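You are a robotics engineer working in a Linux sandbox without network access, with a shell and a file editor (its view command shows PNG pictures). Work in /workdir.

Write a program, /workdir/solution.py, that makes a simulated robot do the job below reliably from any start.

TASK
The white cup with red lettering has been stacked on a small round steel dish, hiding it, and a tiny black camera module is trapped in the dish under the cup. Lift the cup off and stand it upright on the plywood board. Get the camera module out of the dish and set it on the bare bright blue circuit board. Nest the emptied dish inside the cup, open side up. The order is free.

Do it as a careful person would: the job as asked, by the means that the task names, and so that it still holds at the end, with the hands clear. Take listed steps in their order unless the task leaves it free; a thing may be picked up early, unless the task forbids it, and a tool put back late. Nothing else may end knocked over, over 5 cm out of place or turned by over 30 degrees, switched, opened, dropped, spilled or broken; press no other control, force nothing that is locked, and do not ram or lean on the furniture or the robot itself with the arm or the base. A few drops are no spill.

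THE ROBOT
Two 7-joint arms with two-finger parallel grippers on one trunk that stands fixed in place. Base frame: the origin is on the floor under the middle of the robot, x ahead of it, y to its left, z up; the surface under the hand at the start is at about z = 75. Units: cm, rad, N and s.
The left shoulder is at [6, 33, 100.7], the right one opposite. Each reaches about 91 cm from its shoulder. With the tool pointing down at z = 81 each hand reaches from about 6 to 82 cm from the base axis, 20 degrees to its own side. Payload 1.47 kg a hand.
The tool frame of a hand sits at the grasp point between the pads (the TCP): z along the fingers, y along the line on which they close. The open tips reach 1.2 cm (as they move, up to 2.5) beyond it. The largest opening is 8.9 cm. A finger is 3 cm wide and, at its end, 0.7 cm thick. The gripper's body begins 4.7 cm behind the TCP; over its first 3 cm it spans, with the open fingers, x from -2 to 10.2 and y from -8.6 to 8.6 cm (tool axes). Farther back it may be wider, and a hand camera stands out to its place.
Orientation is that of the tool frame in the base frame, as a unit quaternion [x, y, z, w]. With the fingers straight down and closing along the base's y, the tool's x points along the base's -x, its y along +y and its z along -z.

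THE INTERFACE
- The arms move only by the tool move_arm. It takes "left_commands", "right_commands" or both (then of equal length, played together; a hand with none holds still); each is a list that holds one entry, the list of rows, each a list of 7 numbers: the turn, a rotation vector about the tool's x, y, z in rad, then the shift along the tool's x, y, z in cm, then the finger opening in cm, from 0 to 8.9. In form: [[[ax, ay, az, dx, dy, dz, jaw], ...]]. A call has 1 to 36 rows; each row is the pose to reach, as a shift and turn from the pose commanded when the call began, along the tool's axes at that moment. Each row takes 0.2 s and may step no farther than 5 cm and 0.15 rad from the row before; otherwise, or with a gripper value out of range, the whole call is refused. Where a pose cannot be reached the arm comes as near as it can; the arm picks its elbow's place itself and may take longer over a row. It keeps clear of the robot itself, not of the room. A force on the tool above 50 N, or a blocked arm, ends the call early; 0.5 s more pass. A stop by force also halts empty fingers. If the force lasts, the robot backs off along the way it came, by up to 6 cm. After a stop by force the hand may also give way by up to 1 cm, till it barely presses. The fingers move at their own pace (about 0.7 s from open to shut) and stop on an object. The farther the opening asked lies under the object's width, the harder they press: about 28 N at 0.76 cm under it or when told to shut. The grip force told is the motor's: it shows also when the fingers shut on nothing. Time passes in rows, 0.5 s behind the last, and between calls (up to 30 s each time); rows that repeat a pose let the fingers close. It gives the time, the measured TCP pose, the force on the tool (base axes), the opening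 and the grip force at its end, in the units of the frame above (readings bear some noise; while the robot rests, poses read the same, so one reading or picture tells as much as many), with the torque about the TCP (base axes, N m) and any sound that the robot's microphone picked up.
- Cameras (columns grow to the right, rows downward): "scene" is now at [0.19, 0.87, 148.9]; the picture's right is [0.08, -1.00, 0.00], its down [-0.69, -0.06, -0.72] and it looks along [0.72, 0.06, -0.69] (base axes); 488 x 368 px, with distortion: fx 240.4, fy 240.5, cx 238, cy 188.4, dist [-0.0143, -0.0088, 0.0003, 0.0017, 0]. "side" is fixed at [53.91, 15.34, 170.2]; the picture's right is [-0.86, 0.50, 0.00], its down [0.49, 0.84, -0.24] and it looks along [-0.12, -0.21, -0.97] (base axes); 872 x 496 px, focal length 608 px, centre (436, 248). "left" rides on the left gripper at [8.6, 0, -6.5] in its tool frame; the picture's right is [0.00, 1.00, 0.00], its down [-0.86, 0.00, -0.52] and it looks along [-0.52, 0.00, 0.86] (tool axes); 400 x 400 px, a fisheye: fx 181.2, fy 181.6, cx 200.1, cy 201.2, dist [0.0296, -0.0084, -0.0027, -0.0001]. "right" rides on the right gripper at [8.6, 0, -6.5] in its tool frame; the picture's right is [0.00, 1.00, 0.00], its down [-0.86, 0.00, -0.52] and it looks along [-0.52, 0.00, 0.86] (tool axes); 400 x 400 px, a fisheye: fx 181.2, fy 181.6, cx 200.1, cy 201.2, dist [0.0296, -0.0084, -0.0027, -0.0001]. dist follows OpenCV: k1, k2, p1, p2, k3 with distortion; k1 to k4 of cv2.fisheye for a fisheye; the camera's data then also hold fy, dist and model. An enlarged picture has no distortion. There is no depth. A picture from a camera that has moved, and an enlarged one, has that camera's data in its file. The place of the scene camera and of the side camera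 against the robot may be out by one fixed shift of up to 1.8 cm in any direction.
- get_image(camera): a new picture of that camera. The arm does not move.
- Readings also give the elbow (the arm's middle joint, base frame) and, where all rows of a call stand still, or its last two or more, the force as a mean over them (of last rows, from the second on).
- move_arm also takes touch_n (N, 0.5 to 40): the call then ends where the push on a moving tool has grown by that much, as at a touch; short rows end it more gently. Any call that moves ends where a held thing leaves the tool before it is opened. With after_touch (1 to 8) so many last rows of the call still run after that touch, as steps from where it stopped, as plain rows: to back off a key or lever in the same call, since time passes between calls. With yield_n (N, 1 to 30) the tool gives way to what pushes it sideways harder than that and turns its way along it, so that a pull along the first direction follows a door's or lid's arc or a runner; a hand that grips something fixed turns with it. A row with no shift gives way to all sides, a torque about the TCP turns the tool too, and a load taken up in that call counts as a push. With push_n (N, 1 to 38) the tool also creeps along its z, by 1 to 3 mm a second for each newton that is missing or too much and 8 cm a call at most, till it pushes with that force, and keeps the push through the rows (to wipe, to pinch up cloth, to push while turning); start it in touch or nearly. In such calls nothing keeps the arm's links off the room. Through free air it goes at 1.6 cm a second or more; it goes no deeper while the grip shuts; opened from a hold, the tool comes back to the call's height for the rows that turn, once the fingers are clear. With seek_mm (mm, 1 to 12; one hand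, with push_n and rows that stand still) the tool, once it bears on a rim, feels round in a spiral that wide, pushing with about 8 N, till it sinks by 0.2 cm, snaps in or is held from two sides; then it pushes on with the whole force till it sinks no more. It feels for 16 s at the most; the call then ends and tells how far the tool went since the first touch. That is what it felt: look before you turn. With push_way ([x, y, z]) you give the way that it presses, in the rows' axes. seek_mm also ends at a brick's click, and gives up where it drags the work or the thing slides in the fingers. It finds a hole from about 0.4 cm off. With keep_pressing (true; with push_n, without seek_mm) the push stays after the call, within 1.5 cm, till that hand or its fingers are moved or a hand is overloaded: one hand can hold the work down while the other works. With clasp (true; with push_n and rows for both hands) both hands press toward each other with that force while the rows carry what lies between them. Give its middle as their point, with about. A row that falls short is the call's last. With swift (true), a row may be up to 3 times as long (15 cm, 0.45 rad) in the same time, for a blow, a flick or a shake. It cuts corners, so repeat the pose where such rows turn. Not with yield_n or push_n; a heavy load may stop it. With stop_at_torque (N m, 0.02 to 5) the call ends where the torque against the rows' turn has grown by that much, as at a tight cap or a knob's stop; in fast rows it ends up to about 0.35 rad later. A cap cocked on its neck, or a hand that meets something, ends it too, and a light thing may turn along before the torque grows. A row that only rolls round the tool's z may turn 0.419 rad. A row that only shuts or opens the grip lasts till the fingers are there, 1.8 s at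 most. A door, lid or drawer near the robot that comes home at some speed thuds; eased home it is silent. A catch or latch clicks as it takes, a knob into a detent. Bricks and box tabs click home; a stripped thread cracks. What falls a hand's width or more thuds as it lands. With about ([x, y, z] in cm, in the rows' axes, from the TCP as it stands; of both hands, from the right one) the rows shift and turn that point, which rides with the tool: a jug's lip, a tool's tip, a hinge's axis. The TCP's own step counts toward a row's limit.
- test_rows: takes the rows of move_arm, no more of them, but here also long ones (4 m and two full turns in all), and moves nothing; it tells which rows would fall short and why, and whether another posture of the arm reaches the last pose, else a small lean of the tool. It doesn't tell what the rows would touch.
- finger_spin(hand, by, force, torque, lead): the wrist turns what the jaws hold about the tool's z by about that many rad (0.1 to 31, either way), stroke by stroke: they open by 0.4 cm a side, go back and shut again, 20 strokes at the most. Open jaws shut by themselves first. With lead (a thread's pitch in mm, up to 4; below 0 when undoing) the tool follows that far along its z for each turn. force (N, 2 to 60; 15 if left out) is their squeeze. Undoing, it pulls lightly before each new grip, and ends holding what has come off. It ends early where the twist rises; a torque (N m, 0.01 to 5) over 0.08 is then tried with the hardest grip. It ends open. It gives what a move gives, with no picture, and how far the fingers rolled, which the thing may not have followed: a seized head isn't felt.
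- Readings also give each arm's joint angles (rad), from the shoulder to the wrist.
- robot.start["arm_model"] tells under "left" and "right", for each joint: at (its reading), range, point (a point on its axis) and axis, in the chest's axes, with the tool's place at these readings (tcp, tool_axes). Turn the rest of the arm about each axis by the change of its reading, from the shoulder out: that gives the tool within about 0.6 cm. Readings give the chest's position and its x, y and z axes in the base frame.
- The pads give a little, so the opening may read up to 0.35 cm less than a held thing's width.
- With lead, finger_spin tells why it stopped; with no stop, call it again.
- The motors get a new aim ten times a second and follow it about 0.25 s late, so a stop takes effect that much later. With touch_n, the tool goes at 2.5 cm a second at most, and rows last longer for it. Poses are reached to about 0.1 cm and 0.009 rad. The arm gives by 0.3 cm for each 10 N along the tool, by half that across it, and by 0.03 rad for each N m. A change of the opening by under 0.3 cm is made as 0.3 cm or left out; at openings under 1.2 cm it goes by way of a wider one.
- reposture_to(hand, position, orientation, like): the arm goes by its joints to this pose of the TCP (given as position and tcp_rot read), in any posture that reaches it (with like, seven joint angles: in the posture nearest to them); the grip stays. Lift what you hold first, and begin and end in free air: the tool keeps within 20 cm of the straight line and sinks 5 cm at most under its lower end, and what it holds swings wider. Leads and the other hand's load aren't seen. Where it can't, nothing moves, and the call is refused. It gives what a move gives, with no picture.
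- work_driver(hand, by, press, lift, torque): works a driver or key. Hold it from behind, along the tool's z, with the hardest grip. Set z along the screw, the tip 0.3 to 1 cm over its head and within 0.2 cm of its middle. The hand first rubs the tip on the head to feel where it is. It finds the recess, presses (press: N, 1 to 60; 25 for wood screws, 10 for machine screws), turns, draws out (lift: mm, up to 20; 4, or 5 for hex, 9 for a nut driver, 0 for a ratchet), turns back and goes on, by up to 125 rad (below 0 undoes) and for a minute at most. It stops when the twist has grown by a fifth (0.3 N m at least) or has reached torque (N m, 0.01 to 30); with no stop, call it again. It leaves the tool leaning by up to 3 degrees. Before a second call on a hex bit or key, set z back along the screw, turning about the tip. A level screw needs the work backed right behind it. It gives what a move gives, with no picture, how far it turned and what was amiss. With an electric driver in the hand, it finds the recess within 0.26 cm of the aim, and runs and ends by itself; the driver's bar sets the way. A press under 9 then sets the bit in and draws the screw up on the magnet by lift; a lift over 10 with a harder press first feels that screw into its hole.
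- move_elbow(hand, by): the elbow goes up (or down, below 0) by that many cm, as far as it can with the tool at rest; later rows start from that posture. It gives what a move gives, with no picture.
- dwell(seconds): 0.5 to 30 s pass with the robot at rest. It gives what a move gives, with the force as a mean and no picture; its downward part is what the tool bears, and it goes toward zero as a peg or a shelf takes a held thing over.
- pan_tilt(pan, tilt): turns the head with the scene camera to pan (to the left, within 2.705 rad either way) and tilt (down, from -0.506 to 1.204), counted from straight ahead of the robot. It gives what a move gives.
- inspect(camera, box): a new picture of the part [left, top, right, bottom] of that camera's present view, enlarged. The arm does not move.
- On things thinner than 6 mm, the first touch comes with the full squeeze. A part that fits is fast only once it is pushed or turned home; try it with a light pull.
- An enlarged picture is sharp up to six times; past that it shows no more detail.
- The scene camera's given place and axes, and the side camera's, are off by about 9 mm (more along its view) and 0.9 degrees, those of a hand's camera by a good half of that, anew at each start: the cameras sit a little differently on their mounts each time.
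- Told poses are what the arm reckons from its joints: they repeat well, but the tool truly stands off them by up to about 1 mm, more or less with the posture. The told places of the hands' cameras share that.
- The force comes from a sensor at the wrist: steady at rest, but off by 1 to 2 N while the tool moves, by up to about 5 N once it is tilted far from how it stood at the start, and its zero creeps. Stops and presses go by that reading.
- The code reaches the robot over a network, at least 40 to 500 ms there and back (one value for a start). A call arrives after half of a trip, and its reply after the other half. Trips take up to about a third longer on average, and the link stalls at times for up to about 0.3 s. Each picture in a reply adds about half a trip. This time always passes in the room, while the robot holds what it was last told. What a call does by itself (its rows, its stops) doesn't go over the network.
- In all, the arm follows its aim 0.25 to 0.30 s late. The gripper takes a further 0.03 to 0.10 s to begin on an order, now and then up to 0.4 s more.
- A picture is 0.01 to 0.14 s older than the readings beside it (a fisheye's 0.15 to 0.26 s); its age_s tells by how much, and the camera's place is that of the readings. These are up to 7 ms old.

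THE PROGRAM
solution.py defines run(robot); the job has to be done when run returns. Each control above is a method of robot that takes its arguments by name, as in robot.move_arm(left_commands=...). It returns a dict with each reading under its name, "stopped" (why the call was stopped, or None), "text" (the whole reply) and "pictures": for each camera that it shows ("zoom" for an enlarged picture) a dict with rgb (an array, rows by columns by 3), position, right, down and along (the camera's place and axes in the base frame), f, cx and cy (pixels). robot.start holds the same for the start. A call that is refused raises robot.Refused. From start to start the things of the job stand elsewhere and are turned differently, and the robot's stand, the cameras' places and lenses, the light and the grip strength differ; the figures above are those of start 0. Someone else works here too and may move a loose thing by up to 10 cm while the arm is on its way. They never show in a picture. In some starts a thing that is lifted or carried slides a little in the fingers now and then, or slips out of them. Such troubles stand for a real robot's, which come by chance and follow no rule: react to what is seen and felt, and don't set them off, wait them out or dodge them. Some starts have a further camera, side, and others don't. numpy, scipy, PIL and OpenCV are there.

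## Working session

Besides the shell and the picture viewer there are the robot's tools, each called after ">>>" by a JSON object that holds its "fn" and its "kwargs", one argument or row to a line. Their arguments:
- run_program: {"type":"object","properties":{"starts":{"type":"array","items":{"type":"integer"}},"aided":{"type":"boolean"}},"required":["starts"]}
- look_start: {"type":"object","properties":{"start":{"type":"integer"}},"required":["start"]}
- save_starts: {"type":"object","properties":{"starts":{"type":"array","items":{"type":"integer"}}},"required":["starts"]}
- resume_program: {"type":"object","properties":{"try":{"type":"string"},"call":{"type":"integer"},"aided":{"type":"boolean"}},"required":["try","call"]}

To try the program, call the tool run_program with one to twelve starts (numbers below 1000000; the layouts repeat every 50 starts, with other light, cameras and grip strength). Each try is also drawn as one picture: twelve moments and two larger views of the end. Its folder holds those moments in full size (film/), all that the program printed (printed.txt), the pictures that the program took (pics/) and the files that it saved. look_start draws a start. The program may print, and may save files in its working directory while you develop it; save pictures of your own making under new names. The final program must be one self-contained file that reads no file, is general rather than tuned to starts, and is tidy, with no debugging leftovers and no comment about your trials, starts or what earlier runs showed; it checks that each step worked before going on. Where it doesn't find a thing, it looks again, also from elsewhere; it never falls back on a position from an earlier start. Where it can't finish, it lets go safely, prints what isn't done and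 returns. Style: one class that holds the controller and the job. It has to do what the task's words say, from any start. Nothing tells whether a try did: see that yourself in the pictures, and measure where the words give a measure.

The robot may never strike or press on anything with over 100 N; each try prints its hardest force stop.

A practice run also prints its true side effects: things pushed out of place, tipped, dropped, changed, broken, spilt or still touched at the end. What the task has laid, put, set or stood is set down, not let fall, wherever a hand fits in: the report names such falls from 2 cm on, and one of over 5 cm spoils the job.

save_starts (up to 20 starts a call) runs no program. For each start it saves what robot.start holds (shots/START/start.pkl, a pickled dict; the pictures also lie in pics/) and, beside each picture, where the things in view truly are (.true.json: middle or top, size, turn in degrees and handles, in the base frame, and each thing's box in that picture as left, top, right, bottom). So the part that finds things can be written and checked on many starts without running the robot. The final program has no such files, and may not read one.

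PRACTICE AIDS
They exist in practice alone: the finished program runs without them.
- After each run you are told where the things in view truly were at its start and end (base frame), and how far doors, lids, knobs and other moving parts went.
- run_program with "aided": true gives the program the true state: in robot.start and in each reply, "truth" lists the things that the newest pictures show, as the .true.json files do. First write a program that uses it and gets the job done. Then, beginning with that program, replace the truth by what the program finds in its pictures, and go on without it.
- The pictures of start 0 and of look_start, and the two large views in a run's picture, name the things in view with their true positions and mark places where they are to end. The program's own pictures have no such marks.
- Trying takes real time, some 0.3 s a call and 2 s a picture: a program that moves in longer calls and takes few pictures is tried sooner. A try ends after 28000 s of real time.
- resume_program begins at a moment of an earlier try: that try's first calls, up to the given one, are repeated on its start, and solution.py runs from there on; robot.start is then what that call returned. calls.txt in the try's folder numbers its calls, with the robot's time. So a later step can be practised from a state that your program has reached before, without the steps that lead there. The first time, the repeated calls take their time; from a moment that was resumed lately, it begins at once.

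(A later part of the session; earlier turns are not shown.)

```bash
cd /workdir && ls dev && wc -l dev/main.py && sed -n 1,420p dev/main.py
```

```text
base.py
core.py
dbg.py
e1.py
e2.py
e3.py
e4.py
e5.py
ed.py
main.py
main_v1.py
off.py
off2.py
res.py
sol_e5.py
vis.py
x1.py
x2.py
966 dev/main.py
"""Stand the cup on the plywood, set the camera module on the blue board and nest the dish in the cup.

Everything is found with the two hand cameras. Lengths are in cm and angles in rad. A thing's pose is
[x, y, height of its top, direction]. A hand's attitude is a yaw (its camera sits opposite that heading)
and a lean (the level direction in which its fingers point, times the angle from the vertical).
"""

import cv2
import numpy as np
from scipy import ndimage
from scipy.optimize import least_squares
from scipy.spatial.transform import Rotation

TABLE = 75.0
WORK_AREA = np.array([55.0, 5.0]), np.array([42.0, 50.0])
TRAVEL_Z = TABLE + 20.0
CARRY_Z = TABLE + 2.3
ATTEMPTS = 8

CUP, DISH, MODULE, PLYWOOD, BOARD = "cup", "dish", "camera module", "plywood", "blue board"
HEIGHT = {CUP: 10.5, DISH: 1.4, MODULE: 0.8, PLYWOOD: 0.9, BOARD: 0.3}
RADIUS = {CUP: 4.82, DISH: 3.26}
SIZE = {MODULE: (1.2, 1.2), PLYWOOD: (26.6, 10.8), BOARD: (8.4, 4.4)}
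MODULE_SIDE = (0.7, 1.2)
FLOOR = 0.4
DISH_FLOOR_RADIUS, DISH_BASE_RADIUS = 2.55, 2.8

SIDE = {"left": 1, "right": -1}
UPRIGHT = np.zeros(2)
WRIST = 0.75 * np.pi
TIP, WIDE_TIP = 2.5, 1.9
PAD = 1.5
EMPTY = 0.25
# The undersides of the gripper in its tool frame: x from, x to, half width, z.
GRIPPER = np.array([(x, y, z)
                    for x0, x1, half, z in ((-PAD, PAD, 1.9, TIP), (-2, 2, 3.5, -0.5), (-2.5, 2.5, 7, -3),
                                            (0, 11, 3.5, -4), (-4, 4, 7, -7), (-5, 5, 5, -13), (-6, 6, 6, -20))
                    for x in np.linspace(x0, x1, 5) for y in np.linspace(-half, half, 7)])
# Where each hand's camera surveys from: x, y to its own side, height over the table, wrist angle.
SURVEY = ((36, 20, 36, 1.05), (52, 6, 32, 2.1), (70, 10, 30, 3.3), (50, 26, 27, 4.55))


class Job:
    def __init__(self, robot):
        self.robot = robot
        self.state = dict(robot.start)
        self.hand = "left"
        self.jaw = {hand: 0.0 for hand in SIDE}
        self.load = None
        self.things = {}
        self.dish_upturned, self.module_face = False, "lens"
        self.surveyed, self.looks, self.heights = [], [], None
        self.area = self.grid(*WORK_AREA, 0.3)
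        self.mount = {hand: np.zeros(6) for hand in SIDE}
        self.white = {hand: np.ones(3) for hand in SIDE}
        self.nominal, self.shoulder = {}, {}
        for hand in SIDE:
            picture, model = robot.start["pictures"][hand], robot.start["arm_model"][hand]
            position, rotation = self.pose(hand)
            self.nominal[hand] = (rotation.inv().apply(picture["position"] - position),
                                  rotation.inv().apply([picture["right"], picture["down"], picture["along"]]))
            joints = np.array(model["point"])
            axis, tool = np.array(model["tool_axes"])[:, 2], model["tcp"] - joints[5]
            self.shoulder[hand] = joints[1] + robot.start["chest position"]
            self.arm_length = np.linalg.norm(joints[3] - joints[1]) + np.linalg.norm(joints[5] - joints[3])
            self.tool_length, self.wrist_offset = abs(tool @ axis), np.linalg.norm(np.cross(tool, axis))

    # Geometry

    @staticmethod
    def heading(angle):
        return np.stack([np.cos(angle), np.sin(angle)], -1)

    @staticmethod
    def distance(a, b):
        return np.linalg.norm(np.asarray(a)[..., :2] - np.asarray(b)[..., :2], axis=-1)

    @staticmethod
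    def ramp(value, low, high):
        return np.clip((value - low) / (high - low), 0, 1)

    @staticmethod
    def grid(centre, half, cell):
        steps = [np.arange(-round(h / cell), round(h / cell) + 1) * cell for h in np.broadcast_to(half, 2)]
        return np.stack(np.meshgrid(*steps, indexing="ij"), -1) + centre[:2]

    @staticmethod
    def orientation(yaw, lean=UPRIGHT):
        return (Rotation.from_rotvec([lean[1], -lean[0], 0]) * Rotation.from_rotvec([0, 0, yaw])
                * Rotation.from_quat([0, 1, 0, 0]))

    def inset(self, pose, size, xy):
        """How far points lie inside a rectangle."""
        offsets = xy[..., :2] - pose[:2]
        return np.minimum(size[0] / 2 - np.abs(offsets @ self.heading(pose[3])),
                          size[1] / 2 - np.abs(offsets @ self.heading(pose[3] + np.pi / 2)))

    # The arms

    def call(self, control, **arguments):
        reply = getattr(self.robot, control)(**arguments)
        self.state.update(reply)
        return reply

    def pose(self, hand=None):
        hand = hand or self.hand
        return np.array(self.state[hand + "_position"], float), Rotation.from_quat(self.state[hand + "_tcp_rot"])

    def opening(self):
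        return self.state[self.hand + "_opening"]

    def bearing(self, point):
        return np.arctan2(*(point[:2] - self.shoulder[self.hand][:2])[::-1])

    def yaw_at(self, point, wrist=WRIST):
        """The yaw at a point for a wrist angle from 0 to 2 pi, which is about the last joint's range."""
        return self.bearing(point) + SIDE[self.hand] * wrist

    def attitude(self):
        position, rotation = self.pose()
        axis = rotation.apply([0, 0, 1])
        sideways = max(np.hypot(*axis[:2]), 1e-9)
        lean = axis[:2] / sideways * np.arctan2(sideways, -axis[2])
        across = (Rotation.from_rotvec([-lean[1], lean[0], 0]) * rotation).apply([0, 1, 0])
        yaw = np.arctan2(-across[0], across[1])
        expected = self.yaw_at(position, np.pi + self.state[self.hand + "_joint angles"][6])
        return yaw + 2 * np.pi * round((expected - yaw) / (2 * np.pi)), lean

    def slack(self, position, lean=UPRIGHT, hand=None):
        """How far a tool position lies within the arm's reach, neither stretched nor folded."""
        shoulder = self.shoulder[hand or self.hand]
        axis = self.orientation(0, lean).apply([0, 0, 1])
        flange = position - self.tool_length * axis - shoulder
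        along = flange @ axis
        across = np.linalg.norm(flange - along * axis) - self.wrist_offset
        return min(self.arm_length - 2.2 - np.hypot(along, across), self.distance(position, shoulder) - 23)

    def send(self, rows, **options):
        rows = [[float(value) for value in row] + [self.jaw[self.hand]] for row in rows]
        stopped = self.call("move_arm", **{self.hand + "_commands": [rows]}, **options)["stopped"]
        if self.load and self.opening() < EMPTY:
            raise RuntimeError(f"the {self.load['name']} is not in the fingers")
        if stopped and not options:
            raise RuntimeError(stopped)
        return bool(stopped)

    def move(self, position, yaw=None, lean=None, step=4.0, **options):
        """Move in a straight line and settle; with touch_n, tells whether something was touched."""
        yaw = self.attitude()[0] if yaw is None else yaw
        lean = self.attitude()[1] if lean is None else lean
        for _ in range(12):
            start, rotation = self.pose()
            yaw0, lean0 = self.attitude()
            turn = abs(yaw - yaw0) + np.linalg.norm(lean - lean0)
            count = int(max(1, np.ceil(np.linalg.norm(position - start) / step), np.ceil(turn / 0.12)))
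            rows = []
            for t in np.arange(1, min(count, 24 if turn > 2.8 else 34) + 1) / count:
                goal = self.orientation(yaw0 + t * (yaw - yaw0), lean0 + t * (lean - lean0))
                rows.append([*(rotation.inv() * goal).as_rotvec(), *rotation.inv().apply(t * (position - start))])
            last = len(rows) == count
            touched = self.send(rows + rows[-1:] * 2 * last, **options)
            if touched or last:
                return touched
        raise RuntimeError("the arm does not follow")

    def settle(self, position, yaw, lean=UPRIGHT, step=4.0):
        """Move exactly to a pose in free air."""
        for _ in range(2):
            if np.linalg.norm(self.pose()[0] - position) > 0.12 or abs(self.attitude()[0] - yaw) > 0.02 \
                    or np.linalg.norm(self.attitude()[1] - lean) > 0.012:
                self.move(position, yaw, lean, step)
        if np.linalg.norm(self.pose()[0] - position) > 0.5:
            raise RuntimeError("the arm falls short")

    def rise(self, z=TRAVEL_Z):
        position = self.pose()[0]
        if position[2] < z - 0.3:
            self.move(np.r_[position[:2], z], step=1.5 if self.load else 4.0)

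    def raise_elbow(self):
        """Bring the elbow back over the line from shoulder to hand, where the first joint has room."""
        joints = list(self.state[self.hand + "_joint angles"])
        if abs(joints[2]) > 0.55:
            position, rotation = self.pose()
            wrist = SIDE[self.hand] * (self.attitude()[0] - self.bearing(position))
            joints[0], joints[2], joints[4], joints[6] = -SIDE[self.hand] * self.bearing(position), 0, 0, wrist - np.pi
            try:
                self.call("reposture_to", hand=self.hand, position=position.tolist(),
                          orientation=rotation.as_quat().tolist(), like=[float(angle) for angle in joints])
            except self.robot.Refused:
                print("The elbow stays where it is.")

    def travel(self, position, yaw, lean=UPRIGHT):
        """Go to a pose over the top of everything on the table."""
        step = 2.0 if self.load else 4.0
        above = np.r_[position[:2], max(position[2], TRAVEL_Z)]
        while self.slack(above, lean) < -1 and self.distance(above, self.shoulder[self.hand]) > 40:
            above[:2] -= 0.5 * self.heading(self.bearing(above))
        if self.distance(self.pose()[0], position) > 0.5 or abs(self.attitude()[0] - yaw) > 0.05:
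            self.rise()
            self.move(above, yaw, lean, step)
            if not self.load:
                self.raise_elbow()
        self.settle(position, yaw, lean, step)

    def lower(self, position, beyond, touch, step=0.12):
        """Feel down to a position and a little beyond; gives how far above it something was touched, or None."""
        yaw, lean = self.attitude()
        if self.pose()[0][2] > position[2] + 1.2:
            self.move(position + [0, 0, 0.8], yaw, lean, 0.5, touch_n=max(touch, 2))
        for _ in range(4):
            before = self.pose()[0][2]
            if not self.move(position - [0, 0, beyond], yaw, lean, step, touch_n=touch):
                return None
            z = self.pose()[0][2]
            if z < position[2] + 0.35 or before - z < 0.15:
                break
        return z - position[2]

    def set_jaw(self, opening):
        self.jaw[self.hand] = float(opening)
        self.send([np.zeros(6)] * 2)

    def park(self):
        position = np.array([34.0, SIDE[self.hand] * 42, TABLE + 37])
        if self.distance(self.pose()[0], position) > 2:
            self.travel(position, self.yaw_at(position))

    def take(self, hand):
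        if hand != self.hand:
            self.park()
            self.hand = hand

    def take_hand_for(self, *names):
        """Work with the hand that reaches these things best, keeping the present one if it does well."""
        def margin(hand):
            worst = min(self.slack(np.r_[self.things[name][:2], TRAVEL_Z], hand=hand) for name in names)
            return min(worst, 4) + 0.5 * (hand == self.hand)
        self.take(max(SIDE, key=margin))

    # The cameras

    def view(self, picture):
        position, rotation = self.pose()
        rgb = picture["rgb"].astype(np.float32)
        brightness = rgb.max(-1)
        return dict(picture, rgb=rgb, level=np.percentile(brightness[brightness > min(20, brightness.mean())], 60),
                    hand=self.hand, tcp=position, rotation=rotation, opening=self.opening())

    def look(self):
        view = self.view(self.call("get_image", camera=self.hand)["pictures"][self.hand])
        self.looks = self.looks[-7:] + [view]
        return view

    def zoom(self, pose, radius):
        """An enlarged view of a circle around a thing."""
        whole = self.view(self.robot.start["pictures"][self.hand])
        ring = np.c_[pose[:2] + radius * self.heading(np.arange(16) * np.pi / 8), np.full(16, pose[2])]
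        pixels = np.stack(self.project(whole, ring)[:2], -1)
        half = np.clip(np.ptp(pixels, axis=0).max() / 2, 34, 120)
        middle = np.clip((pixels.min(0) + pixels.max(0)) / 2, half, np.array(whole["rgb"].shape[1::-1]) - half)
        box = [int(edge) for edge in (*(middle - half), *(middle + half))]
        return self.view(self.call("inspect", camera=self.hand, box=box)["pictures"]["zoom"])

    def hover(self, point):
        """Bring the camera straight above a point, or as near to that as the arm reaches."""
        for wrist, tilt in ((WRIST, 0), (np.pi, 0), (1.0, 0), (np.pi, 0.25), (np.pi, 0.5)):
            yaw = self.yaw_at(point, wrist)
            lean = -tilt * self.heading(yaw)
            position = np.r_[point[:2] - self.orientation(yaw, lean).apply(self.nominal[self.hand][0])[:2], TRAVEL_Z]
            if self.slack(position, lean) >= 0:
                break
        else:
            position[:2] = self.shoulder[self.hand][:2] + self.heading(self.bearing(point)) * 80
            while self.slack(position, lean) < 0:
                position[:2] -= self.heading(self.bearing(point))
        if np.linalg.norm(self.pose()[0] - position) > 1.5 or abs(self.attitude()[0] - yaw) > 0.1:
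            self.travel(position, yaw, lean)

    def camera(self, view, mount=None):
        """Place and axes (rows: right, down, along) of the camera that took a view."""
        mount = self.mount[view["hand"]] if mount is None else mount
        place, axes = self.nominal[view["hand"]]
        return (view["tcp"] + view["rotation"].apply(place + mount[:3]),
                (view["rotation"] * Rotation.from_rotvec(mount[3:])).apply(axes))

    def project(self, view, points):
        """Column, row and angle off the camera's axis of points in a view."""
        place, axes = self.camera(view)
        x, y, z = np.moveaxis((points - place) @ axes.T, -1, 0)
        radius = np.hypot(x, y) + 1e-9
        angle = np.arctan2(radius, z)
        if view.get("model") == "fisheye":
            scale = angle * np.polyval([*view["dist"][::-1], 1], angle ** 2) / radius
        else:
            scale = 1 / np.maximum(z, 1e-3)
        return view["f"] * scale * x + view["cx"], view.get("fy", view["f"]) * scale * y + view["cy"], angle

    def hidden(self, view, points):
        """Which points the gripper hides from its own camera."""
        to_tool = view["rotation"].as_matrix()
        place = (self.camera(view)[0] - view["tcp"]) @ to_tool
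        ray = (points - view["tcp"]) @ to_tool - place
        reach = (PAD - place[0]) / np.minimum(ray[..., 0], -1e-6)
        y, z = np.abs(place[1] + reach * ray[..., 1]), place[2] + reach * ray[..., 2]
        return (z < TIP + 0.3) & (y < view["opening"] / 2 + 1.2 + 1.4 * np.maximum(0, 1 - z))

    def colours(self, view, xy, z, blur=0.7):
        """Balanced logarithmic colours of points on a level plane, and which of them are in sight."""
        points = np.dstack([xy, np.full(xy.shape[:2], z)])
        u, v, angle = self.project(view, points)
        height, width = view["rgb"].shape[:2]
        seen = (u > 1) & (v > 1) & (u < width - 2) & (v < height - 2) & (angle < 1.1) & ~self.hidden(view, points)
        rgb = cv2.remap(view["rgb"], u.astype(np.float32), v.astype(np.float32), cv2.INTER_LINEAR)
        rgb = cv2.GaussianBlur(rgb, (0, 0), blur) / self.white[view["hand"]] / view["level"]
        return np.log(rgb + 0.03).astype(np.float32), seen

    def balance(self, views):
        """Take the camera's colour cast from the white body of the gripper."""
        strip = np.concatenate([view["rgb"][-40:, 160:240].reshape(-1, 3) for view in views])
        body = strip[(strip.max(1) > 0.6 * np.percentile(strip.max(1), 95)) & (strip.max(1) < 250)]
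        if len(body) > 200:
            self.white[self.hand] = np.median(body / body.mean(1, keepdims=True), 0)

    def match_table(self, views, window):
        """Pairs of sight lines, in their cameras' axes, that meet the same spot of the table's pattern."""
        cell = 0.15
        xy = self.grid(WORK_AREA[0], (32, 42), cell)
        plans, matches = [], []
        for view in views:
            colours, seen = self.colours(view, xy, TABLE, 1.0)
            place = self.camera(view)[0]
            seen &= self.distance(xy, place) < 1.1 * (place[2] - TABLE)
            grey = colours.mean(-1)
            grey = np.clip(128 + 180 * (grey - cv2.GaussianBlur(grey, (0, 0), 8)), 0, 255).astype(np.uint8)
            plans.append((view, grey, cv2.erode(seen.astype(np.uint8), np.ones((21, 21)))))
        for i, (view_a, a, seen_a) in enumerate(plans):
            for view_b, b, seen_b in plans[:i]:
                corners = cv2.goodFeaturesToTrack(a, 150, 0.02, 12, mask=seen_a & seen_b, blockSize=9)
                if corners is None:
                    continue
                options = {"winSize": (window, window), "maxLevel": 1}
                there = cv2.calcOpticalFlowPyrLK(a, b, corners, None, **options)[0]
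                back, found, error = cv2.calcOpticalFlowPyrLK(b, a, there, None, **options)
                good = (np.linalg.norm(back - corners, axis=-1) < 0.5) & (found > 0) & (error < 20)
                pair = []
                for view, pixels in ((view_a, corners[good]), (view_b, there[good])):
                    place, axes = self.camera(view)
                    points = np.c_[xy[0, 0] + cell * pixels[:, ::-1], np.full(len(pixels), TABLE)]
                    pair.append((view, (points - place) @ axes.T))
                matches.append(pair)
        return matches

    def calibrate(self, views):
        """Find how the camera really sits on the hand, so that its views of the table agree."""
        def misfit(mount, matches):
            gaps = [mount / [15, 15, 15, 0.3, 0.3, 0.3]]
            for pair in matches:
                hits = []
                for view, rays in pair:
                    place, axes = self.camera(view, mount)
                    rays = rays @ axes
                    hits.append(place[:2] + rays[:, :2] * (TABLE - place[2]) / rays[:, 2:])
                gaps.append((hits[0] - hits[1]).ravel())
            return np.concatenate(gaps)

        self.mount[self.hand] = np.zeros(6)
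        for window in (41, 21):
            matches = self.match_table(views, window)
            for scale in (0.3, 0.04):
                fit = least_squares(misfit, self.mount[self.hand], args=(matches,), loss="cauchy", f_scale=scale,
                                    x_scale=[1, 1, 1, 0.02, 0.02, 0.02])
                self.mount[self.hand] = fit.x
        if len(fit.fun) < 150 or np.median(np.abs(fit.fun)) > 0.15:
            raise RuntimeError(f"the views of the {self.hand} camera do not agree")

    # What the things look like

    def grey(self, colours):
        return self.ramp(np.ptp(colours, axis=-1), 0.26, 0.12)

    def black(self, colours):
        return self.ramp(colours.max(-1), -0.1, -0.35) * self.ramp(np.ptp(colours, axis=-1), 0.22, 0.1)

    def colourless(self, colours):
        colours = cv2.GaussianBlur(colours, (0, 0), 1.5)
        return self.ramp(np.ptp(colours, axis=-1), 0.12, 0.05) * self.ramp(colours.max(-1), 0.3, 0.05)

    def blue(self, colours):
        red, green, blue = np.moveaxis(colours, -1, 0)
        return self.ramp(green - red, 0.3, 0.6) * self.ramp(np.abs(blue - green - 0.33), 0.3, 0.15)

    def cool(self, colours):
        return self.ramp(colours[..., 0] - colours[..., 1:].min(-1), 0.2, 0.08)

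    def wood(self, colours):
        red, green, blue = np.moveaxis(colours, -1, 0)
        match = np.exp(-((red - green - 0.41) / 0.13) ** 2 - ((green - blue - 0.31) / 0.11) ** 2)
        return (2 * match - 1) * (1 - self.grey(colours))

    @staticmethod
    def paleness(colours):
        return colours.min(-1) - 1.5 * np.ptp(colours, axis=-1)

    def evidence(self, views, xy, z, measure):
        """A colour measure on a level plane, averaged over views with most weight on the steepest."""
        total, count = 0, 0.01
        for view in views:
            colours, seen = self.colours(view, xy, z)
            place = self.camera(view)[0]
            weight = seen / (1 + (self.distance(xy, place) / (place[2] - z)) ** 2) ** 3
            total, count = total + weight * measure(colours), count + weight
        return (total / count).astype(np.float32)

    def fit_rectangle(self, evidence, xy, z, size, border, known=None):
        """Score and pose of the rectangle with the most evidence inside it and the least around it.

        A known pose is kept unless another one fits clearly better.
        """
        def kernel(pose, points):
```

```bash
cd /workdir && sed -n 420,966p dev/main.py
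```

```text
        def kernel(pose, points):
            inset = self.inset(pose, size, points)
            inner = self.ramp(inset, -cell / 2, cell / 2)
            outer = self.ramp(inset + border, -cell / 2, cell / 2) - inner
            return np.float32(inner / inner.sum() - outer / outer.sum())

        cell = xy[1, 0, 0] - xy[0, 0, 0]
        offsets = self.grid(np.zeros(2), np.hypot(*size) / 2 + 1.5 * border, cell)
        fits = [] if known is None else [(np.sum(evidence * kernel(known, xy)) + 0.13, known)]
        for angle in np.radians(np.arange(0, 90 if size[0] == size[1] else 180, 3)):
            score = cv2.filter2D(np.float32(evidence), -1, kernel(np.r_[0, 0, 0, angle], offsets), borderType=cv2.BORDER_CONSTANT)
            best = np.unravel_index(score.argmax(), score.shape)
            fits.append((score[best], np.r_[xy[best], z, angle]))
        return max(fits, key=lambda fit: fit[0])

    def ring_votes(self, view, xy, z, radius):
        """For each middle, the share of a circle's edge that is grey inside and less pale outside."""
        def shifted(plan, offset):
            return cv2.warpAffine(np.float32(plan), np.c_[np.eye(2), offset[::-1] / cell], plan.shape[::-1],
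                                  flags=cv2.INTER_LINEAR | cv2.WARP_INVERSE_MAP)

        cell = xy[1, 0, 0] - xy[0, 0, 0]
        colours, seen = self.colours(view, xy, z)
        pale, grey, gap = self.paleness(colours), self.grey(colours), max(cell, 0.2)
        votes, count = 0, 0
        for way in self.heading(np.arange(36) * np.pi / 18):
            inside, outside = way * (radius - gap), way * (radius + gap)
            visible = shifted(seen, inside) * shifted(seen, outside)
            edge = self.ramp(shifted(pale, inside) - shifted(pale, outside), 0.1, 0.4)
            votes, count = votes + visible * edge * shifted(grey, inside), count + visible
        return votes / np.maximum(count, 24)

    def fit_circle(self, view, pose, radius):
        """Refine a pale circle seen from above: the share of its edge found, and its pose at the height its size implies."""
        def misfit(circle, points):
            return self.distance(points, circle) - circle[2]

        ways = self.heading(np.arange(90) * np.pi / 45)
        circle = np.r_[pose[:2], radius]
        for spread in (0.5, 0.25):
            radii = circle[2] + np.linspace(-spread, spread, 41)
            colours, seen = self.colours(view, circle[:2] + ways[:, None] * radii[:, None], pose[2], 0.8)
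            fall = -np.gradient(self.paleness(colours), axis=1) * self.grey(np.roll(colours, round(2.5 / spread), 1))
            points = circle[:2] + ways * radii[(fall * seen)[:, 2:-2].argmax(1) + 2, None]
            fit = least_squares(misfit, circle, args=(points,), loss="cauchy", f_scale=0.05)
            circle = fit.x
        place = self.camera(view)[0]
        return np.mean(np.abs(fit.fun) < 0.1), np.r_[place + (np.r_[circle[:2], pose[2]] - place) * radius / circle[2], 0]

    def spot_circle(self, views, xy, radius, heights):
        fits = []
        for z in heights:
            votes = np.sort([self.ring_votes(view, xy, z, radius) for view in views], 0)[-3:].mean(0)
            best = np.unravel_index(votes.argmax(), votes.shape)
            fits.append((votes[best], np.r_[xy[best], z, 0]))
        return max(fits, key=lambda fit: fit[0])

    def spot_board(self, views, xy, known):
        """The board is blue with grey parts; its direction points to the less blue end."""
        z, cell = TABLE + HEIGHT[BOARD], xy[1, 0, 0] - xy[0, 0, 0]
        blue = self.evidence(views, xy, z, self.blue)
        near = ndimage.distance_transform_edt(cv2.GaussianBlur(blue, (0, 0), 0.3 / cell) < 0.4) * cell < 3
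        evidence = (blue + near * self.evidence(views, xy, z, self.cool)) / 2
        score, pose = self.fit_rectangle(evidence, xy, z, SIZE[BOARD], 0.8, known)
        lengthwise = (xy - pose[:2]) @ self.heading(pose[3])
        if pose is not known and np.sum(blue * lengthwise * (self.inset(pose, SIZE[BOARD], xy) > 0)) > 0:
            pose[3] += np.pi
        return score, pose

    def spot_module(self, views, xy):
        """The module is a black block in the dish; elsewhere it is a colourless block that was not there at the start."""
        def blocks(evidence, width):
            size = round(width / (xy[1, 0, 0] - xy[0, 0, 0])) | 1
            return cv2.morphologyEx(evidence, cv2.MORPH_OPEN, cv2.getStructuringElement(cv2.MORPH_ELLIPSE, (size, size)))

        z, from_dish = TABLE + FLOOR + 0.5, self.distance(xy, self.things[DISH])
        before = self.evidence(self.surveyed, xy, TABLE + 0.3, lambda colours: self.grey(1.3 * colours) * (colours.max(-1) < 0.4))
        new = self.evidence(views, xy, z, self.colourless) * self.ramp(blocks(before, 0.4), 0.8, 0.5)
        evidence = np.where(from_dish < 2.4, self.evidence(views, xy, z, self.black), new * (from_dish > RADIUS[DISH] + 0.1))
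        fits = [(*self.fit_rectangle(blocks(np.float32(evidence), 0.45), xy, z, size, 0.3), size)
                for size in (SIZE[MODULE], MODULE_SIDE)]
        score, pose, size = max(fits, key=lambda fit: fit[0])
        self.module_face = "side" if size == MODULE_SIDE else "lens" if self.rings(views[0], pose) > 0.02 else "back"
        return score, pose

    def rings(self, view, pose):
        """How strongly the brightness at a place changes from ring to ring, as it does on the lens."""
        rings = self.heading(np.arange(24) * np.pi / 12)[:, None] * np.linspace(0.1, 0.5, 17)[:, None]
        profiles = [np.median(self.colours(view, middle + rings, pose[2])[0].mean(-1), 0)
                    for middle in self.grid(pose, 0.16, 0.04).reshape(-1, 2)]
        return max(np.std(profile - ndimage.gaussian_filter1d(profile, 3)) for profile in profiles)

    def spot(self, name, views, centre, half, known=None):
        """Score and pose of the best match for a thing within a square around a centre."""
        half = half + (RADIUS[name] if name in RADIUS else SIZE[name][0] / 2) + 1
        xy = self.grid(centre, half, min(0.3, np.max(half) / 120))
        if name in RADIUS:
            feet = (0, 0.7, HEIGHT[DISH]) if name == CUP else (-1.2, 0, HEIGHT[PLYWOOD])
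            return self.spot_circle(views, xy, RADIUS[name], TABLE + HEIGHT[name] + np.array(feet))
        if name == PLYWOOD:
            z = TABLE + HEIGHT[PLYWOOD]
            return self.fit_rectangle(self.evidence(views, xy, z, self.wood), xy, z, SIZE[PLYWOOD], 1.5, known)
        return self.spot_board(views, xy, known) if name == BOARD else self.spot_module(views, xy)

    # Finding the things

    def survey(self):
        """Look the table over with each hand, calibrate its camera and spot the things in plain view."""
        self.surveyed = []
        self.hand = "right"
        for hand in SIDE:
            self.take(hand)
            views = []
            for x, y, height, wrist in SURVEY:
                place = np.array([x, SIDE[hand] * y, TABLE + height])
                yaw = self.yaw_at(place, wrist)
                self.travel(place - self.orientation(yaw).apply(self.nominal[hand][0]), yaw)
                views.append(self.look())
            self.balance(views)
            self.calibrate(views)
            self.surveyed += views
        self.looks = []
        for name in (CUP, PLYWOOD, BOARD):
            self.things[name] = self.spot(name, self.surveyed, *WORK_AREA)[1]

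    def sight(self, name, place):
        """Look for a thing from above a place; gives its pose or None."""
        self.hover(place)
        view, half = (self.zoom(place, 8), 5) if name == MODULE else (self.look(), 13)
        score, pose = self.spot(name, [view], place, half)
        return pose if score > 0.36 else None

    def measure(self, name, pose):
        """Confirm a sighted thing from straight above it; gives its exact pose or None."""
        if self.distance(self.camera(self.looks[-1])[0], pose) > 2.5:
            self.hover(pose)
        if name in RADIUS:
            view = self.zoom(pose, RADIUS[name] + 1.5)
            share, exact = self.fit_circle(view, pose, RADIUS[name])
            if name == DISH:
                # Upside down, the dish shows only its narrower base.
                self.dish_upturned = exact[2] < TABLE
                if self.dish_upturned:
                    share, exact = self.fit_circle(view, np.r_[pose[:2], TABLE + HEIGHT[DISH], 0], DISH_BASE_RADIUS)
            return exact if share > 0.6 and -1 < exact[2] - HEIGHT[name] - TABLE < 2.5 else None
        view = self.look() if name == PLYWOOD else self.zoom(pose, SIZE[name][0] / 2 + 2)
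        score, pose = self.spot(name, [view], pose, 1.5)
        return pose if score > 0.42 else None

    def locate(self, name):
        """Find a thing where it was last known, else around there, else anywhere on the table."""
        if name == MODULE and self.module_in_dish():
            self.locate(DISH)
            self.things[MODULE][:2] = self.things[DISH][:2]
        last = self.things[name]
        around = [np.zeros(2), *(9 * self.heading(np.arange(5) * 0.4 * np.pi))]
        if name == MODULE:
            around += list(17 * self.heading(np.arange(10) * 0.2 * np.pi))
        elif not self.load:
            around += [[x, y] - last[:2] for x, ys in ((34, (-18, 5, 28)), (54, (28, 5, -18)), (74, (-18, 5))) for y in ys]
        for shift in around:
            place = last + np.r_[shift, 0, 0]
            if np.all(np.abs(place[:2] - WORK_AREA[0]) < WORK_AREA[1] - 5):
                pose = self.sight(name, place)
                pose = None if pose is None else self.measure(name, pose)
                if pose is not None:
                    self.things[name] = pose
                    return pose
        raise LookupError(f"the {name} is nowhere to be seen")

    def still_there(self, name):
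        """A glance from wherever the hand is: has the thing stayed where it was measured?"""
        if name == MODULE:
            return not self.module_in_dish() or self.still_there(DISH)
        known = self.things[name]
        score, pose = self.spot(name, [self.look()], known, 6, known)
        return score > 0.25 and abs(np.sin(pose[3] - known[3])) < 0.12 and self.distance(pose, known) < 0.8

    def approaches(self, name):
        """Yield a thing's pose for one approach after another, until it is seen not to have moved meanwhile."""
        for _ in range(ATTEMPTS):
            known = self.things[name].copy()
            yield known
            if self.still_there(name):
                return
            if self.distance(self.locate(name), known) < 0.3:
                yield self.things[name]
                return
        raise RuntimeError(f"the {name} keeps moving")

    # Keeping clear of the other things

    def map_heights(self):
        """Bound how high things stand: space is free along each sight line to a low surface that two views agree on."""
        def blur(plan):
            return cv2.GaussianBlur(plan, (0, 0), 2.2)

        xy, views = self.area, self.surveyed + self.looks
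        places = [self.camera(view)[0] for view in views]
        low = [self.evidence([view], xy, TABLE + HEIGHT[PLYWOOD], self.wood) > 0.3 for view in views]
        low = [ndimage.binary_opening(plan, iterations=3) for plan in low]
        for z in TABLE + np.array([0, 0.4, 0.8, 1.3]):
            plans = []
            for view in views:
                colours, seen = self.colours(view, xy, z, 1.0)
                detail = colours - blur(colours)
                plans.append((detail, blur(np.einsum("ijk,ijk->ij", detail, detail)), seen))
            for i, (a, power_a, seen_a) in enumerate(plans):
                for j, (b, power_b, seen_b) in enumerate(plans[:i]):
                    if 10 < self.distance(places[i], places[j]) < 45:
                        likeness = 2 * blur(np.einsum("ijk,ijk->ij", a, b)) / (power_a + power_b + 3e-4)
                        alike = cv2.morphologyEx(np.uint8(seen_a & seen_b & (likeness > 0.8)), cv2.MORPH_OPEN, np.ones((4, 4))) > 0
                        low[i] |= alike
                        low[j] |= alike
        heights = np.full(xy.shape[:2], 13, np.uint8)
        for height in range(12, 0, -1):
            for place, free in zip(places, low):
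                behind = place[:2] + (xy - place[:2]) * (place[2] - TABLE - 0.5) / (place[2] - TABLE - height)
                heights[self.lookup(free, behind)] = height
        heights[(heights <= 2) | (self.distance(xy, self.things[CUP]) < 10) | (self.distance(xy, self.things[DISH]) < 5)] = 0
        heights = cv2.morphologyEx(heights, cv2.MORPH_OPEN, cv2.getStructuringElement(cv2.MORPH_ELLIPSE, (5, 5)))
        self.heights = TABLE + cv2.dilate(heights, cv2.getStructuringElement(cv2.MORPH_ELLIPSE, (11, 11)))

    def lookup(self, plan, xy):
        cells = (xy[..., :2] - self.area[0, 0]) / (self.area[1, 1] - self.area[0, 0])
        return ndimage.map_coordinates(plan, np.moveaxis(cells, -1, 0), order=0)

    def height_at(self, points):
        heights = np.maximum(self.lookup(self.heights, points), TABLE)
        for name in (PLYWOOD, BOARD):
            heights[self.inset(self.things[name], SIZE[name], points) > -0.7] = self.things[name][2]
        if not self.load or self.load["name"] != CUP:
            heights[self.distance(points, self.things[CUP]) < RADIUS[CUP] + 1] = self.things[CUP][2]
        return heights

    def easiest(self, options, wrist=WRIST):
        """Of some (position, yaw, lean), the one that is in reach, clear of everything and least awkward."""
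        def cost(option):
            position, yaw, lean = option
            points = position + self.orientation(yaw, lean).apply(GRIPPER)
            slack = min(self.slack(position, lean), self.slack(position + [0, 0, 4], lean))
            twist = SIDE[self.hand] * (yaw - self.bearing(position))
            return (np.maximum(self.height_at(points) - points[:, 2], 0).sum() + 20 * max(0, -slack) + 3 * np.linalg.norm(lean)
                    + 0.1 * abs(twist - wrist) + 200 * max(0, abs(twist - np.pi) - 2.45))
        return min(options, key=cost)

    def yaws_at(self, point):
        return self.yaw_at(point, np.arange(3, 22) * np.pi / 12)

    def passing_height(self, start, end):
        """The least height at which the hand and its load get over everything between two (position, yaw, lean)."""
        shape, z = np.r_[GRIPPER, self.load["underside"]], end[0][2]
        for t in np.linspace(0, 1, 4 + int(self.distance(start[0], end[0]) / 1.5 + 4 * abs(end[1] - start[1]))):
            position, yaw, lean = (a + t * (b - a) for a, b in zip(start, end))
            points = self.orientation(yaw, lean).apply(shape) + [*position[:2], 0]
            z = max(z, np.max(np.maximum(self.height_at(points) + 0.6, CARRY_Z) - points[:, 2]))
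        return z

    def carry(self, position, yaw, lean=UPRIGHT):
        """Carry the load to above a position as low as can be, going round what is tall."""
        def legs(route):
            return [(self.distance(a[0], b[0]), self.passing_height(a, b), b) for a, b in zip(route, route[1:])]

        start, goal = (self.pose()[0], *self.attitude()), (position, yaw, lean)
        corners = [position + np.r_[far * way, 0] for far in (10, 18) for way in self.heading(np.arange(12) * np.pi / 6)]
        routes = [legs([start, goal])]
        routes += [legs([start, (corner, yaw, lean), goal]) for corner in corners if self.slack(corner, lean) > 1]
        for _, z, (end, yaw, lean) in min(routes, key=lambda route: sum((way + 3) * (z - CARRY_Z) for way, z, _ in route)):
            here = self.pose()[0]
            if abs(here[2] - z) > 0.3:
                self.move(np.r_[here[:2], z], step=0.6 if z > here[2] and here[2] < TABLE + 6 else 1.5)
            self.move(np.r_[end[:2], z], yaw, lean, step=1.6)
        self.settle(np.r_[position[:2], min(z, position[2] + 1.5)], yaw, lean, step=1.2)

    # Handling

    def grip(self, name, widths, underside):
        """Shut the fingers on a thing, whose underside is given in the base frame, and check its width."""
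        position, rotation = self.pose()
        opening = self.jaw[self.hand]
        self.set_jaw(0)
        if not widths[0] < self.opening() < widths[1]:
            self.set_jaw(opening)
            raise RuntimeError(f"the fingers missed the {name}")
        self.load = {"name": name, "from": (position, *self.attitude()), "jaw": opening,
                     "middle": rotation.inv().apply(self.things[name][:3] - position),
                     "underside": rotation.inv().apply(underside - position)}

    def release(self, opening):
        """Open the fingers and note where the load is left."""
        position, rotation = self.pose()
        self.things[self.load["name"]][:2] = (position + rotation.apply(self.load["middle"]))[:2]
        self.load = None
        self.set_jaw(opening)

    def let_go(self):
        """Get clear after a mishap; what is still in the fingers is set back where it was taken."""
        if self.load and self.opening() > EMPTY:
            try:
                position, yaw, lean = self.load["from"]
                self.travel(position + [0, 0, 4], yaw, lean)
                self.lower(position, 0.5, 2)
            except RuntimeError as trouble:
                print(f"While setting it back, {trouble}.")
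        if self.load:
            self.release(self.load["jaw"] if self.opening() > EMPTY else 0)
        self.rise()

    def disc(self, middle, radius, z):
        xy = np.concatenate([middle[:2] + r * self.heading(np.arange(16) * np.pi / 8) for r in (radius / 2, radius)])
        return np.c_[xy, np.full(len(xy), z)]

    def outward(self, yaw):
        """The level direction from the pinched wall of the cup or dish to its middle."""
        return -SIDE[self.hand] * self.heading(yaw + np.pi / 2)

    def wall_grasps(self, middle, radius, z):
        return [(np.r_[middle[:2] - radius * self.outward(yaw), z], yaw, UPRIGHT) for yaw in self.yaws_at(middle)]

    # The cup

    def check_cup(self):
        if self.inset(self.things[PLYWOOD], SIZE[PLYWOOD], self.things[CUP]) < 0:
            return False
        self.take_hand_for(CUP)
        cup = self.locate(CUP)
        plywood = self.things[PLYWOOD] if self.still_there(PLYWOOD) else self.locate(PLYWOOD)
        return self.inset(plywood, SIZE[PLYWOOD], cup) > 3.5 and abs(cup[2] - HEIGHT[CUP] - plywood[2]) < 0.8

    def cup_place(self, plywood):
        """A place on the plywood's middle line that is in reach and leaves room at the dish and the board."""
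        def merit(shift):
            place = plywood[:2] + shift * self.heading(plywood[3])
            room = min(self.distance(place, self.things[DISH]), self.distance(place, self.things[BOARD]), 16)
            return room + 3 * min(self.slack(np.r_[place, TRAVEL_Z]), 3) - 0.7 * abs(shift)
        return plywood[:2] + max(np.linspace(-5, 5, 9), key=merit) * self.heading(plywood[3])

    def stand_cup(self):
        self.take_hand_for(CUP, PLYWOOD)
        self.jaw[self.hand] = 3.5
        self.locate(PLYWOOD)
        self.locate(CUP)
        for cup in self.approaches(CUP):
            if DISH not in self.things or self.distance(cup, self.things[DISH]) < 11 and cup[2] > TABLE + HEIGHT[CUP] + 1.1:
                self.things[DISH] = np.r_[cup[:2], TABLE + HEIGHT[DISH], 0]
                self.things[MODULE] = self.things[DISH].copy()
            self.map_heights()
            yaw = self.yaw_at(cup, WRIST if self.slack(cup[:3] - np.r_[4.5 * self.outward(self.yaw_at(cup)), 0]) > 0 else np.pi)
            grasp = np.r_[cup[:2] - 4.5 * self.outward(yaw), cup[2] - 0.8]
            self.travel(grasp + [0, 0, 4.8], yaw)
        if (self.lower(grasp, 0, 3, step=0.4) or 0) > 0.5:
            raise RuntimeError("a finger met the cup's rim")
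        self.grip(CUP, (0.35, 1.0), self.disc(cup, 4.5, cup[2] - HEIGHT[CUP] - 0.7))
        self.rise(grasp[2] + 1.4)
        for plywood in self.approaches(PLYWOOD):
            z = grasp[2] + plywood[2] + HEIGHT[CUP] - cup[2]
            position, yaw, _ = self.easiest(self.wall_grasps(self.cup_place(plywood), 4.25, z))
            self.carry(position, yaw)
        if self.lower(position, 0.8, 2.5, step=0.2) is None:
            raise RuntimeError("the cup met no support")
        self.release(2.5)
        self.rise()

    # The camera module

    def module_in_dish(self):
        return self.distance(self.things[MODULE], self.things[DISH]) < RADIUS[DISH]

    def module_place(self, board):
        """The clear lane between the parts near the board's middle."""
        return np.r_[board[:2] + 0.45 * self.heading(board[3]), board[2:]]

    def check_module(self):
        if MODULE not in self.things or self.inset(self.things[BOARD], SIZE[BOARD], self.things[MODULE]) < -1:
            return False
        self.take_hand_for(BOARD)
        place = self.module_place(self.locate(BOARD))
        bare = self.evidence([self.zoom(place, 4)], self.grid(place, 0.9, 0.05), place[2] + 0.6, self.blue)
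        if ndimage.uniform_filter(bare, 15)[7:-7, 7:-7].min() < 0.15:
            self.things[MODULE] = place
            return True
        return self.inset(self.things[BOARD], SIZE[BOARD], self.locate(MODULE)) > 0.7

    def fingertip_pose(self, point, support, yaw, tilt, held):
        """The tool pose, tilted to its camera's side, with a point of its frame over a place and the fingertips on a support."""
        lean = -tilt * self.heading(yaw)
        xy = point[:2] - self.orientation(yaw, lean).apply(held)[:2]
        return np.r_[xy, support + TIP * np.cos(tilt) + PAD * np.sin(tilt)], yaw, lean

    def module_setting(self, board, held=None, tilts=np.arange(0, 0.66, 0.05)):
        place = self.module_place(board)
        return self.easiest([self.fingertip_pose(place, board[2], yaw, tilt, self.pad_point(tilt) if held is None else held)
                             for tilt in tilts for yaw in self.yaws_at(place)], np.pi)

    @staticmethod
    def pad_point(tilt, shift=0.0):
        """Where the pads take the module; a tilted tool takes it near their lower corner."""
        return np.array([np.clip(shift - 3.2 * tilt, -1.1, 0.9), 0, TIP - 0.4])

    def module_grasp(self, module, support, tilt):
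        """A grasp square to the module's sides that keeps the fingers on the dish's floor."""
        inward = self.things[DISH][:2] - module[:2] if self.module_in_dish() else np.zeros(2)
        yaws = module[3] + np.pi / 2 * np.arange(-8, 8)
        yaws = [yaw for yaw in yaws if abs(yaw - self.yaw_at(module, np.pi)) < np.pi]
        if np.linalg.norm(inward) > 0.5:
            yaws = [yaw for yaw in yaws if abs(inward @ self.heading(yaw)) >= abs(inward @ self.heading(yaw + np.pi / 2))]
        return self.easiest([self.fingertip_pose(module, support, yaw, tilt, self.pad_point(tilt, inward @ self.heading(yaw)))
                             for yaw in yaws], np.pi)

    def set_module(self):
        if MODULE not in self.things or self.distance(self.things[CUP], self.things[MODULE]) < RADIUS[CUP]:
            raise LookupError("the cup still covers the camera module")
        self.take_hand_for(MODULE, BOARD)
        self.jaw[self.hand] = 2.2
        self.locate(BOARD)
        self.locate(MODULE)
        self.map_heights()
        tilt = np.linalg.norm(self.module_setting(self.things[BOARD])[2])
        for module in self.approaches(MODULE):
            support = TABLE + FLOOR if self.module_in_dish() else min(self.height_at(module[None])[0], TABLE + 1)
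            grasp, yaw, lean = self.module_grasp(module, support, tilt)
            self.travel(grasp + [0, 0, 2.2], yaw, lean)
        height = self.lower(grasp, 0.6, 2) or 0
        if height > 0.55 and self.module_in_dish():
            raise RuntimeError("the fingers did not get down beside the camera module")
        self.move(self.pose()[0] + [0, 0, 0.1])
        self.grip(MODULE, (0.55, 1.8), self.disc(module, 0.9, support - 0.1))
        self.rise(self.pose()[0][2] + 1.8)
        for board in self.approaches(BOARD):
            position, yaw, lean = self.module_setting(board, self.load["middle"], np.arange(tilt, 0.66, 0.05))
            self.carry(position + [0, 0, 2], yaw, lean)
        if self.lower(position, 0.7, 2) is None:
            raise RuntimeError("the camera module met no support")
        self.release(2.2)
        self.move(self.pose()[0] + [0, 0, 2.5], step=0.8)
        self.rise()

    # The dish

    def check_dish(self):
        """Seen from above, the floor of the nested dish is a bright disc just over the cup's floor."""
        if DISH not in self.things or self.distance(self.things[DISH], self.things[CUP]) > RADIUS[CUP] + 2:
            return False
        self.take_hand_for(CUP)
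        cup = self.locate(CUP)
        view, z = self.zoom(cup, 3.5), cup[2] - HEIGHT[CUP] + 2 * FLOOR
        score, pose = self.spot_circle([view], self.grid(cup, 4.2, 0.07), DISH_FLOOR_RADIUS, [z])
        share, pose = self.fit_circle(view, pose, DISH_FLOOR_RADIUS)
        return score > 0.5 and share > 0.7 and abs(pose[2] - z) < 1

    def turn_dish_over(self):
        """Take the dish across its rim, stand it on its edge a little past upright and let it tip onto its base."""
        def option(yaw, tilt, height):
            lean = -tilt * self.heading(yaw)
            return np.r_[dish[:2], dish[2] - HEIGHT[DISH] + height] - self.orientation(yaw, lean).apply(corner), yaw, lean

        corner, dish = np.array([0.2 - PAD, 0, WIDE_TIP]), self.things[DISH]
        self.jaw[self.hand] = 7.6
        yaws = [self.yaw_at(dish, np.pi + side * turn) for side in (-1, 1) for turn in (1.1, 1.3, 1.5, 1.7, 1.9)]
        grasp, yaw, lean = self.easiest([option(yaw, 1.05, 0.2) for yaw in yaws], np.pi)
        self.travel(grasp + [0, 0, 2.2], yaw, lean)
        self.lower(grasp, 0.8, 2)
        self.grip(DISH, (5.4, 7), self.disc(dish, RADIUS[DISH], dish[2] - HEIGHT[DISH]))
        for tilt, height in ((1.05, 2.5), (0.5, 4), (0, 4.5), (-0.55, 4.5)):
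            self.move(*option(yaw, tilt, height), step=0.8)
        self.lower(option(yaw, -0.55, RADIUS[DISH])[0], 1, 2)
        self.release(8)
        self.move(self.pose()[0] + [0, 0, 6], step=1)
        self.travel(np.r_[dish[:2], TRAVEL_Z], yaw)

    def nest_dish(self):
        if DISH not in self.things or self.module_in_dish():
            raise LookupError("the dish is not empty")
        self.take_hand_for(DISH, CUP)
        self.jaw[self.hand] = 2.2
        self.locate(CUP)
        if self.distance(self.locate(DISH), self.things[CUP]) < RADIUS[CUP]:
            raise LookupError("the dish lies amiss in the cup, out of the fingers' reach")
        self.map_heights()
        if self.dish_upturned:
            return self.turn_dish_over()
        for dish in self.approaches(DISH):
            grasp, yaw, _ = self.easiest(self.wall_grasps(dish, 2.7, dish[2] - HEIGHT[DISH] + FLOOR + TIP))
            self.travel(grasp + [0, 0, 2.2], yaw)
        self.lower(grasp, 0.8, 2)
        self.move(self.pose()[0] + [0, 0, 0.05])
        self.grip(DISH, (0.4, 1.4), self.disc(dish, RADIUS[DISH], dish[2] - 3.4))
        cup = self.things[CUP]
        way = self.distance(grasp, cup)
        if way > 20:
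            beside = cup[:2] + (grasp[:2] - cup[:2]) * 15 / way
            self.carry(np.r_[beside, grasp[2] + 3], self.yaw_at(cup))
        else:
            self.move(grasp + [0, 0, 3], step=0.6)
        for cup in self.approaches(CUP):
            # The pinched dish hangs aslant; this pose lets it deepest into the cup with the fingers free to open.
            position, yaw, _ = min(self.wall_grasps(cup, 1.3, cup[2] - 3.3), key=lambda pose: abs(pose[1] - self.yaw_at(cup)))
            outward = self.outward(yaw)
            self.rise(cup[2] + 6)
            self.settle(np.r_[position[:2], cup[2] + 6], yaw, -0.09 * outward, step=2)
        height = self.lower(position + [0, 0, 0.2], 1.0, 1.2, step=0.1)
        if height is None or height > 2.5:
            raise RuntimeError("the dish did not go into the cup")
        inside = self.pose()[0]
        self.move(inside + np.r_[0.1 * outward, 0.2])
        self.release(1.4)
        if self.opening() < 1.2:
            self.move(inside + np.r_[0.4 * outward, 0.8], step=0.2)
            self.set_jaw(1.4)
        self.move(inside + np.r_[0.4 * outward, 2.5], step=0.5)
        self.rise()

    # The job

    def attempt(self, action, check):
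        """Repeat an action until its check holds; tells whether it does."""
        for left in range(ATTEMPTS, -1, -1):
            try:
                if check():
                    return True
                if left:
                    action()
            except (RuntimeError, LookupError, self.robot.Refused) as trouble:
                print(f"Trouble: {trouble}.")
                self.let_go()
                if isinstance(trouble, LookupError):
                    break
        return False

    def run(self):
        steps = {"the cup standing on the plywood": (self.stand_cup, self.check_cup),
                 "the camera module on the blue board": (self.set_module, self.check_module),
                 "the dish nested in the cup": (self.nest_dish, self.check_dish)}
        undone = list(steps)
        try:
            if self.attempt(self.survey, lambda: bool(self.things)):
                # The second round confirms that everything still holds, and mends what does not.
                for _ in range(2):
                    undone = [goal for goal, step in steps.items() if not self.attempt(*step)]
            self.park()
        except (RuntimeError, self.robot.Refused) as trouble:
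            print(f"Stopped: {trouble}.")
        print("Not done: " + "; ".join(undone) + "." if undone else "Done.")


def run(robot):
    Job(robot).run()
```

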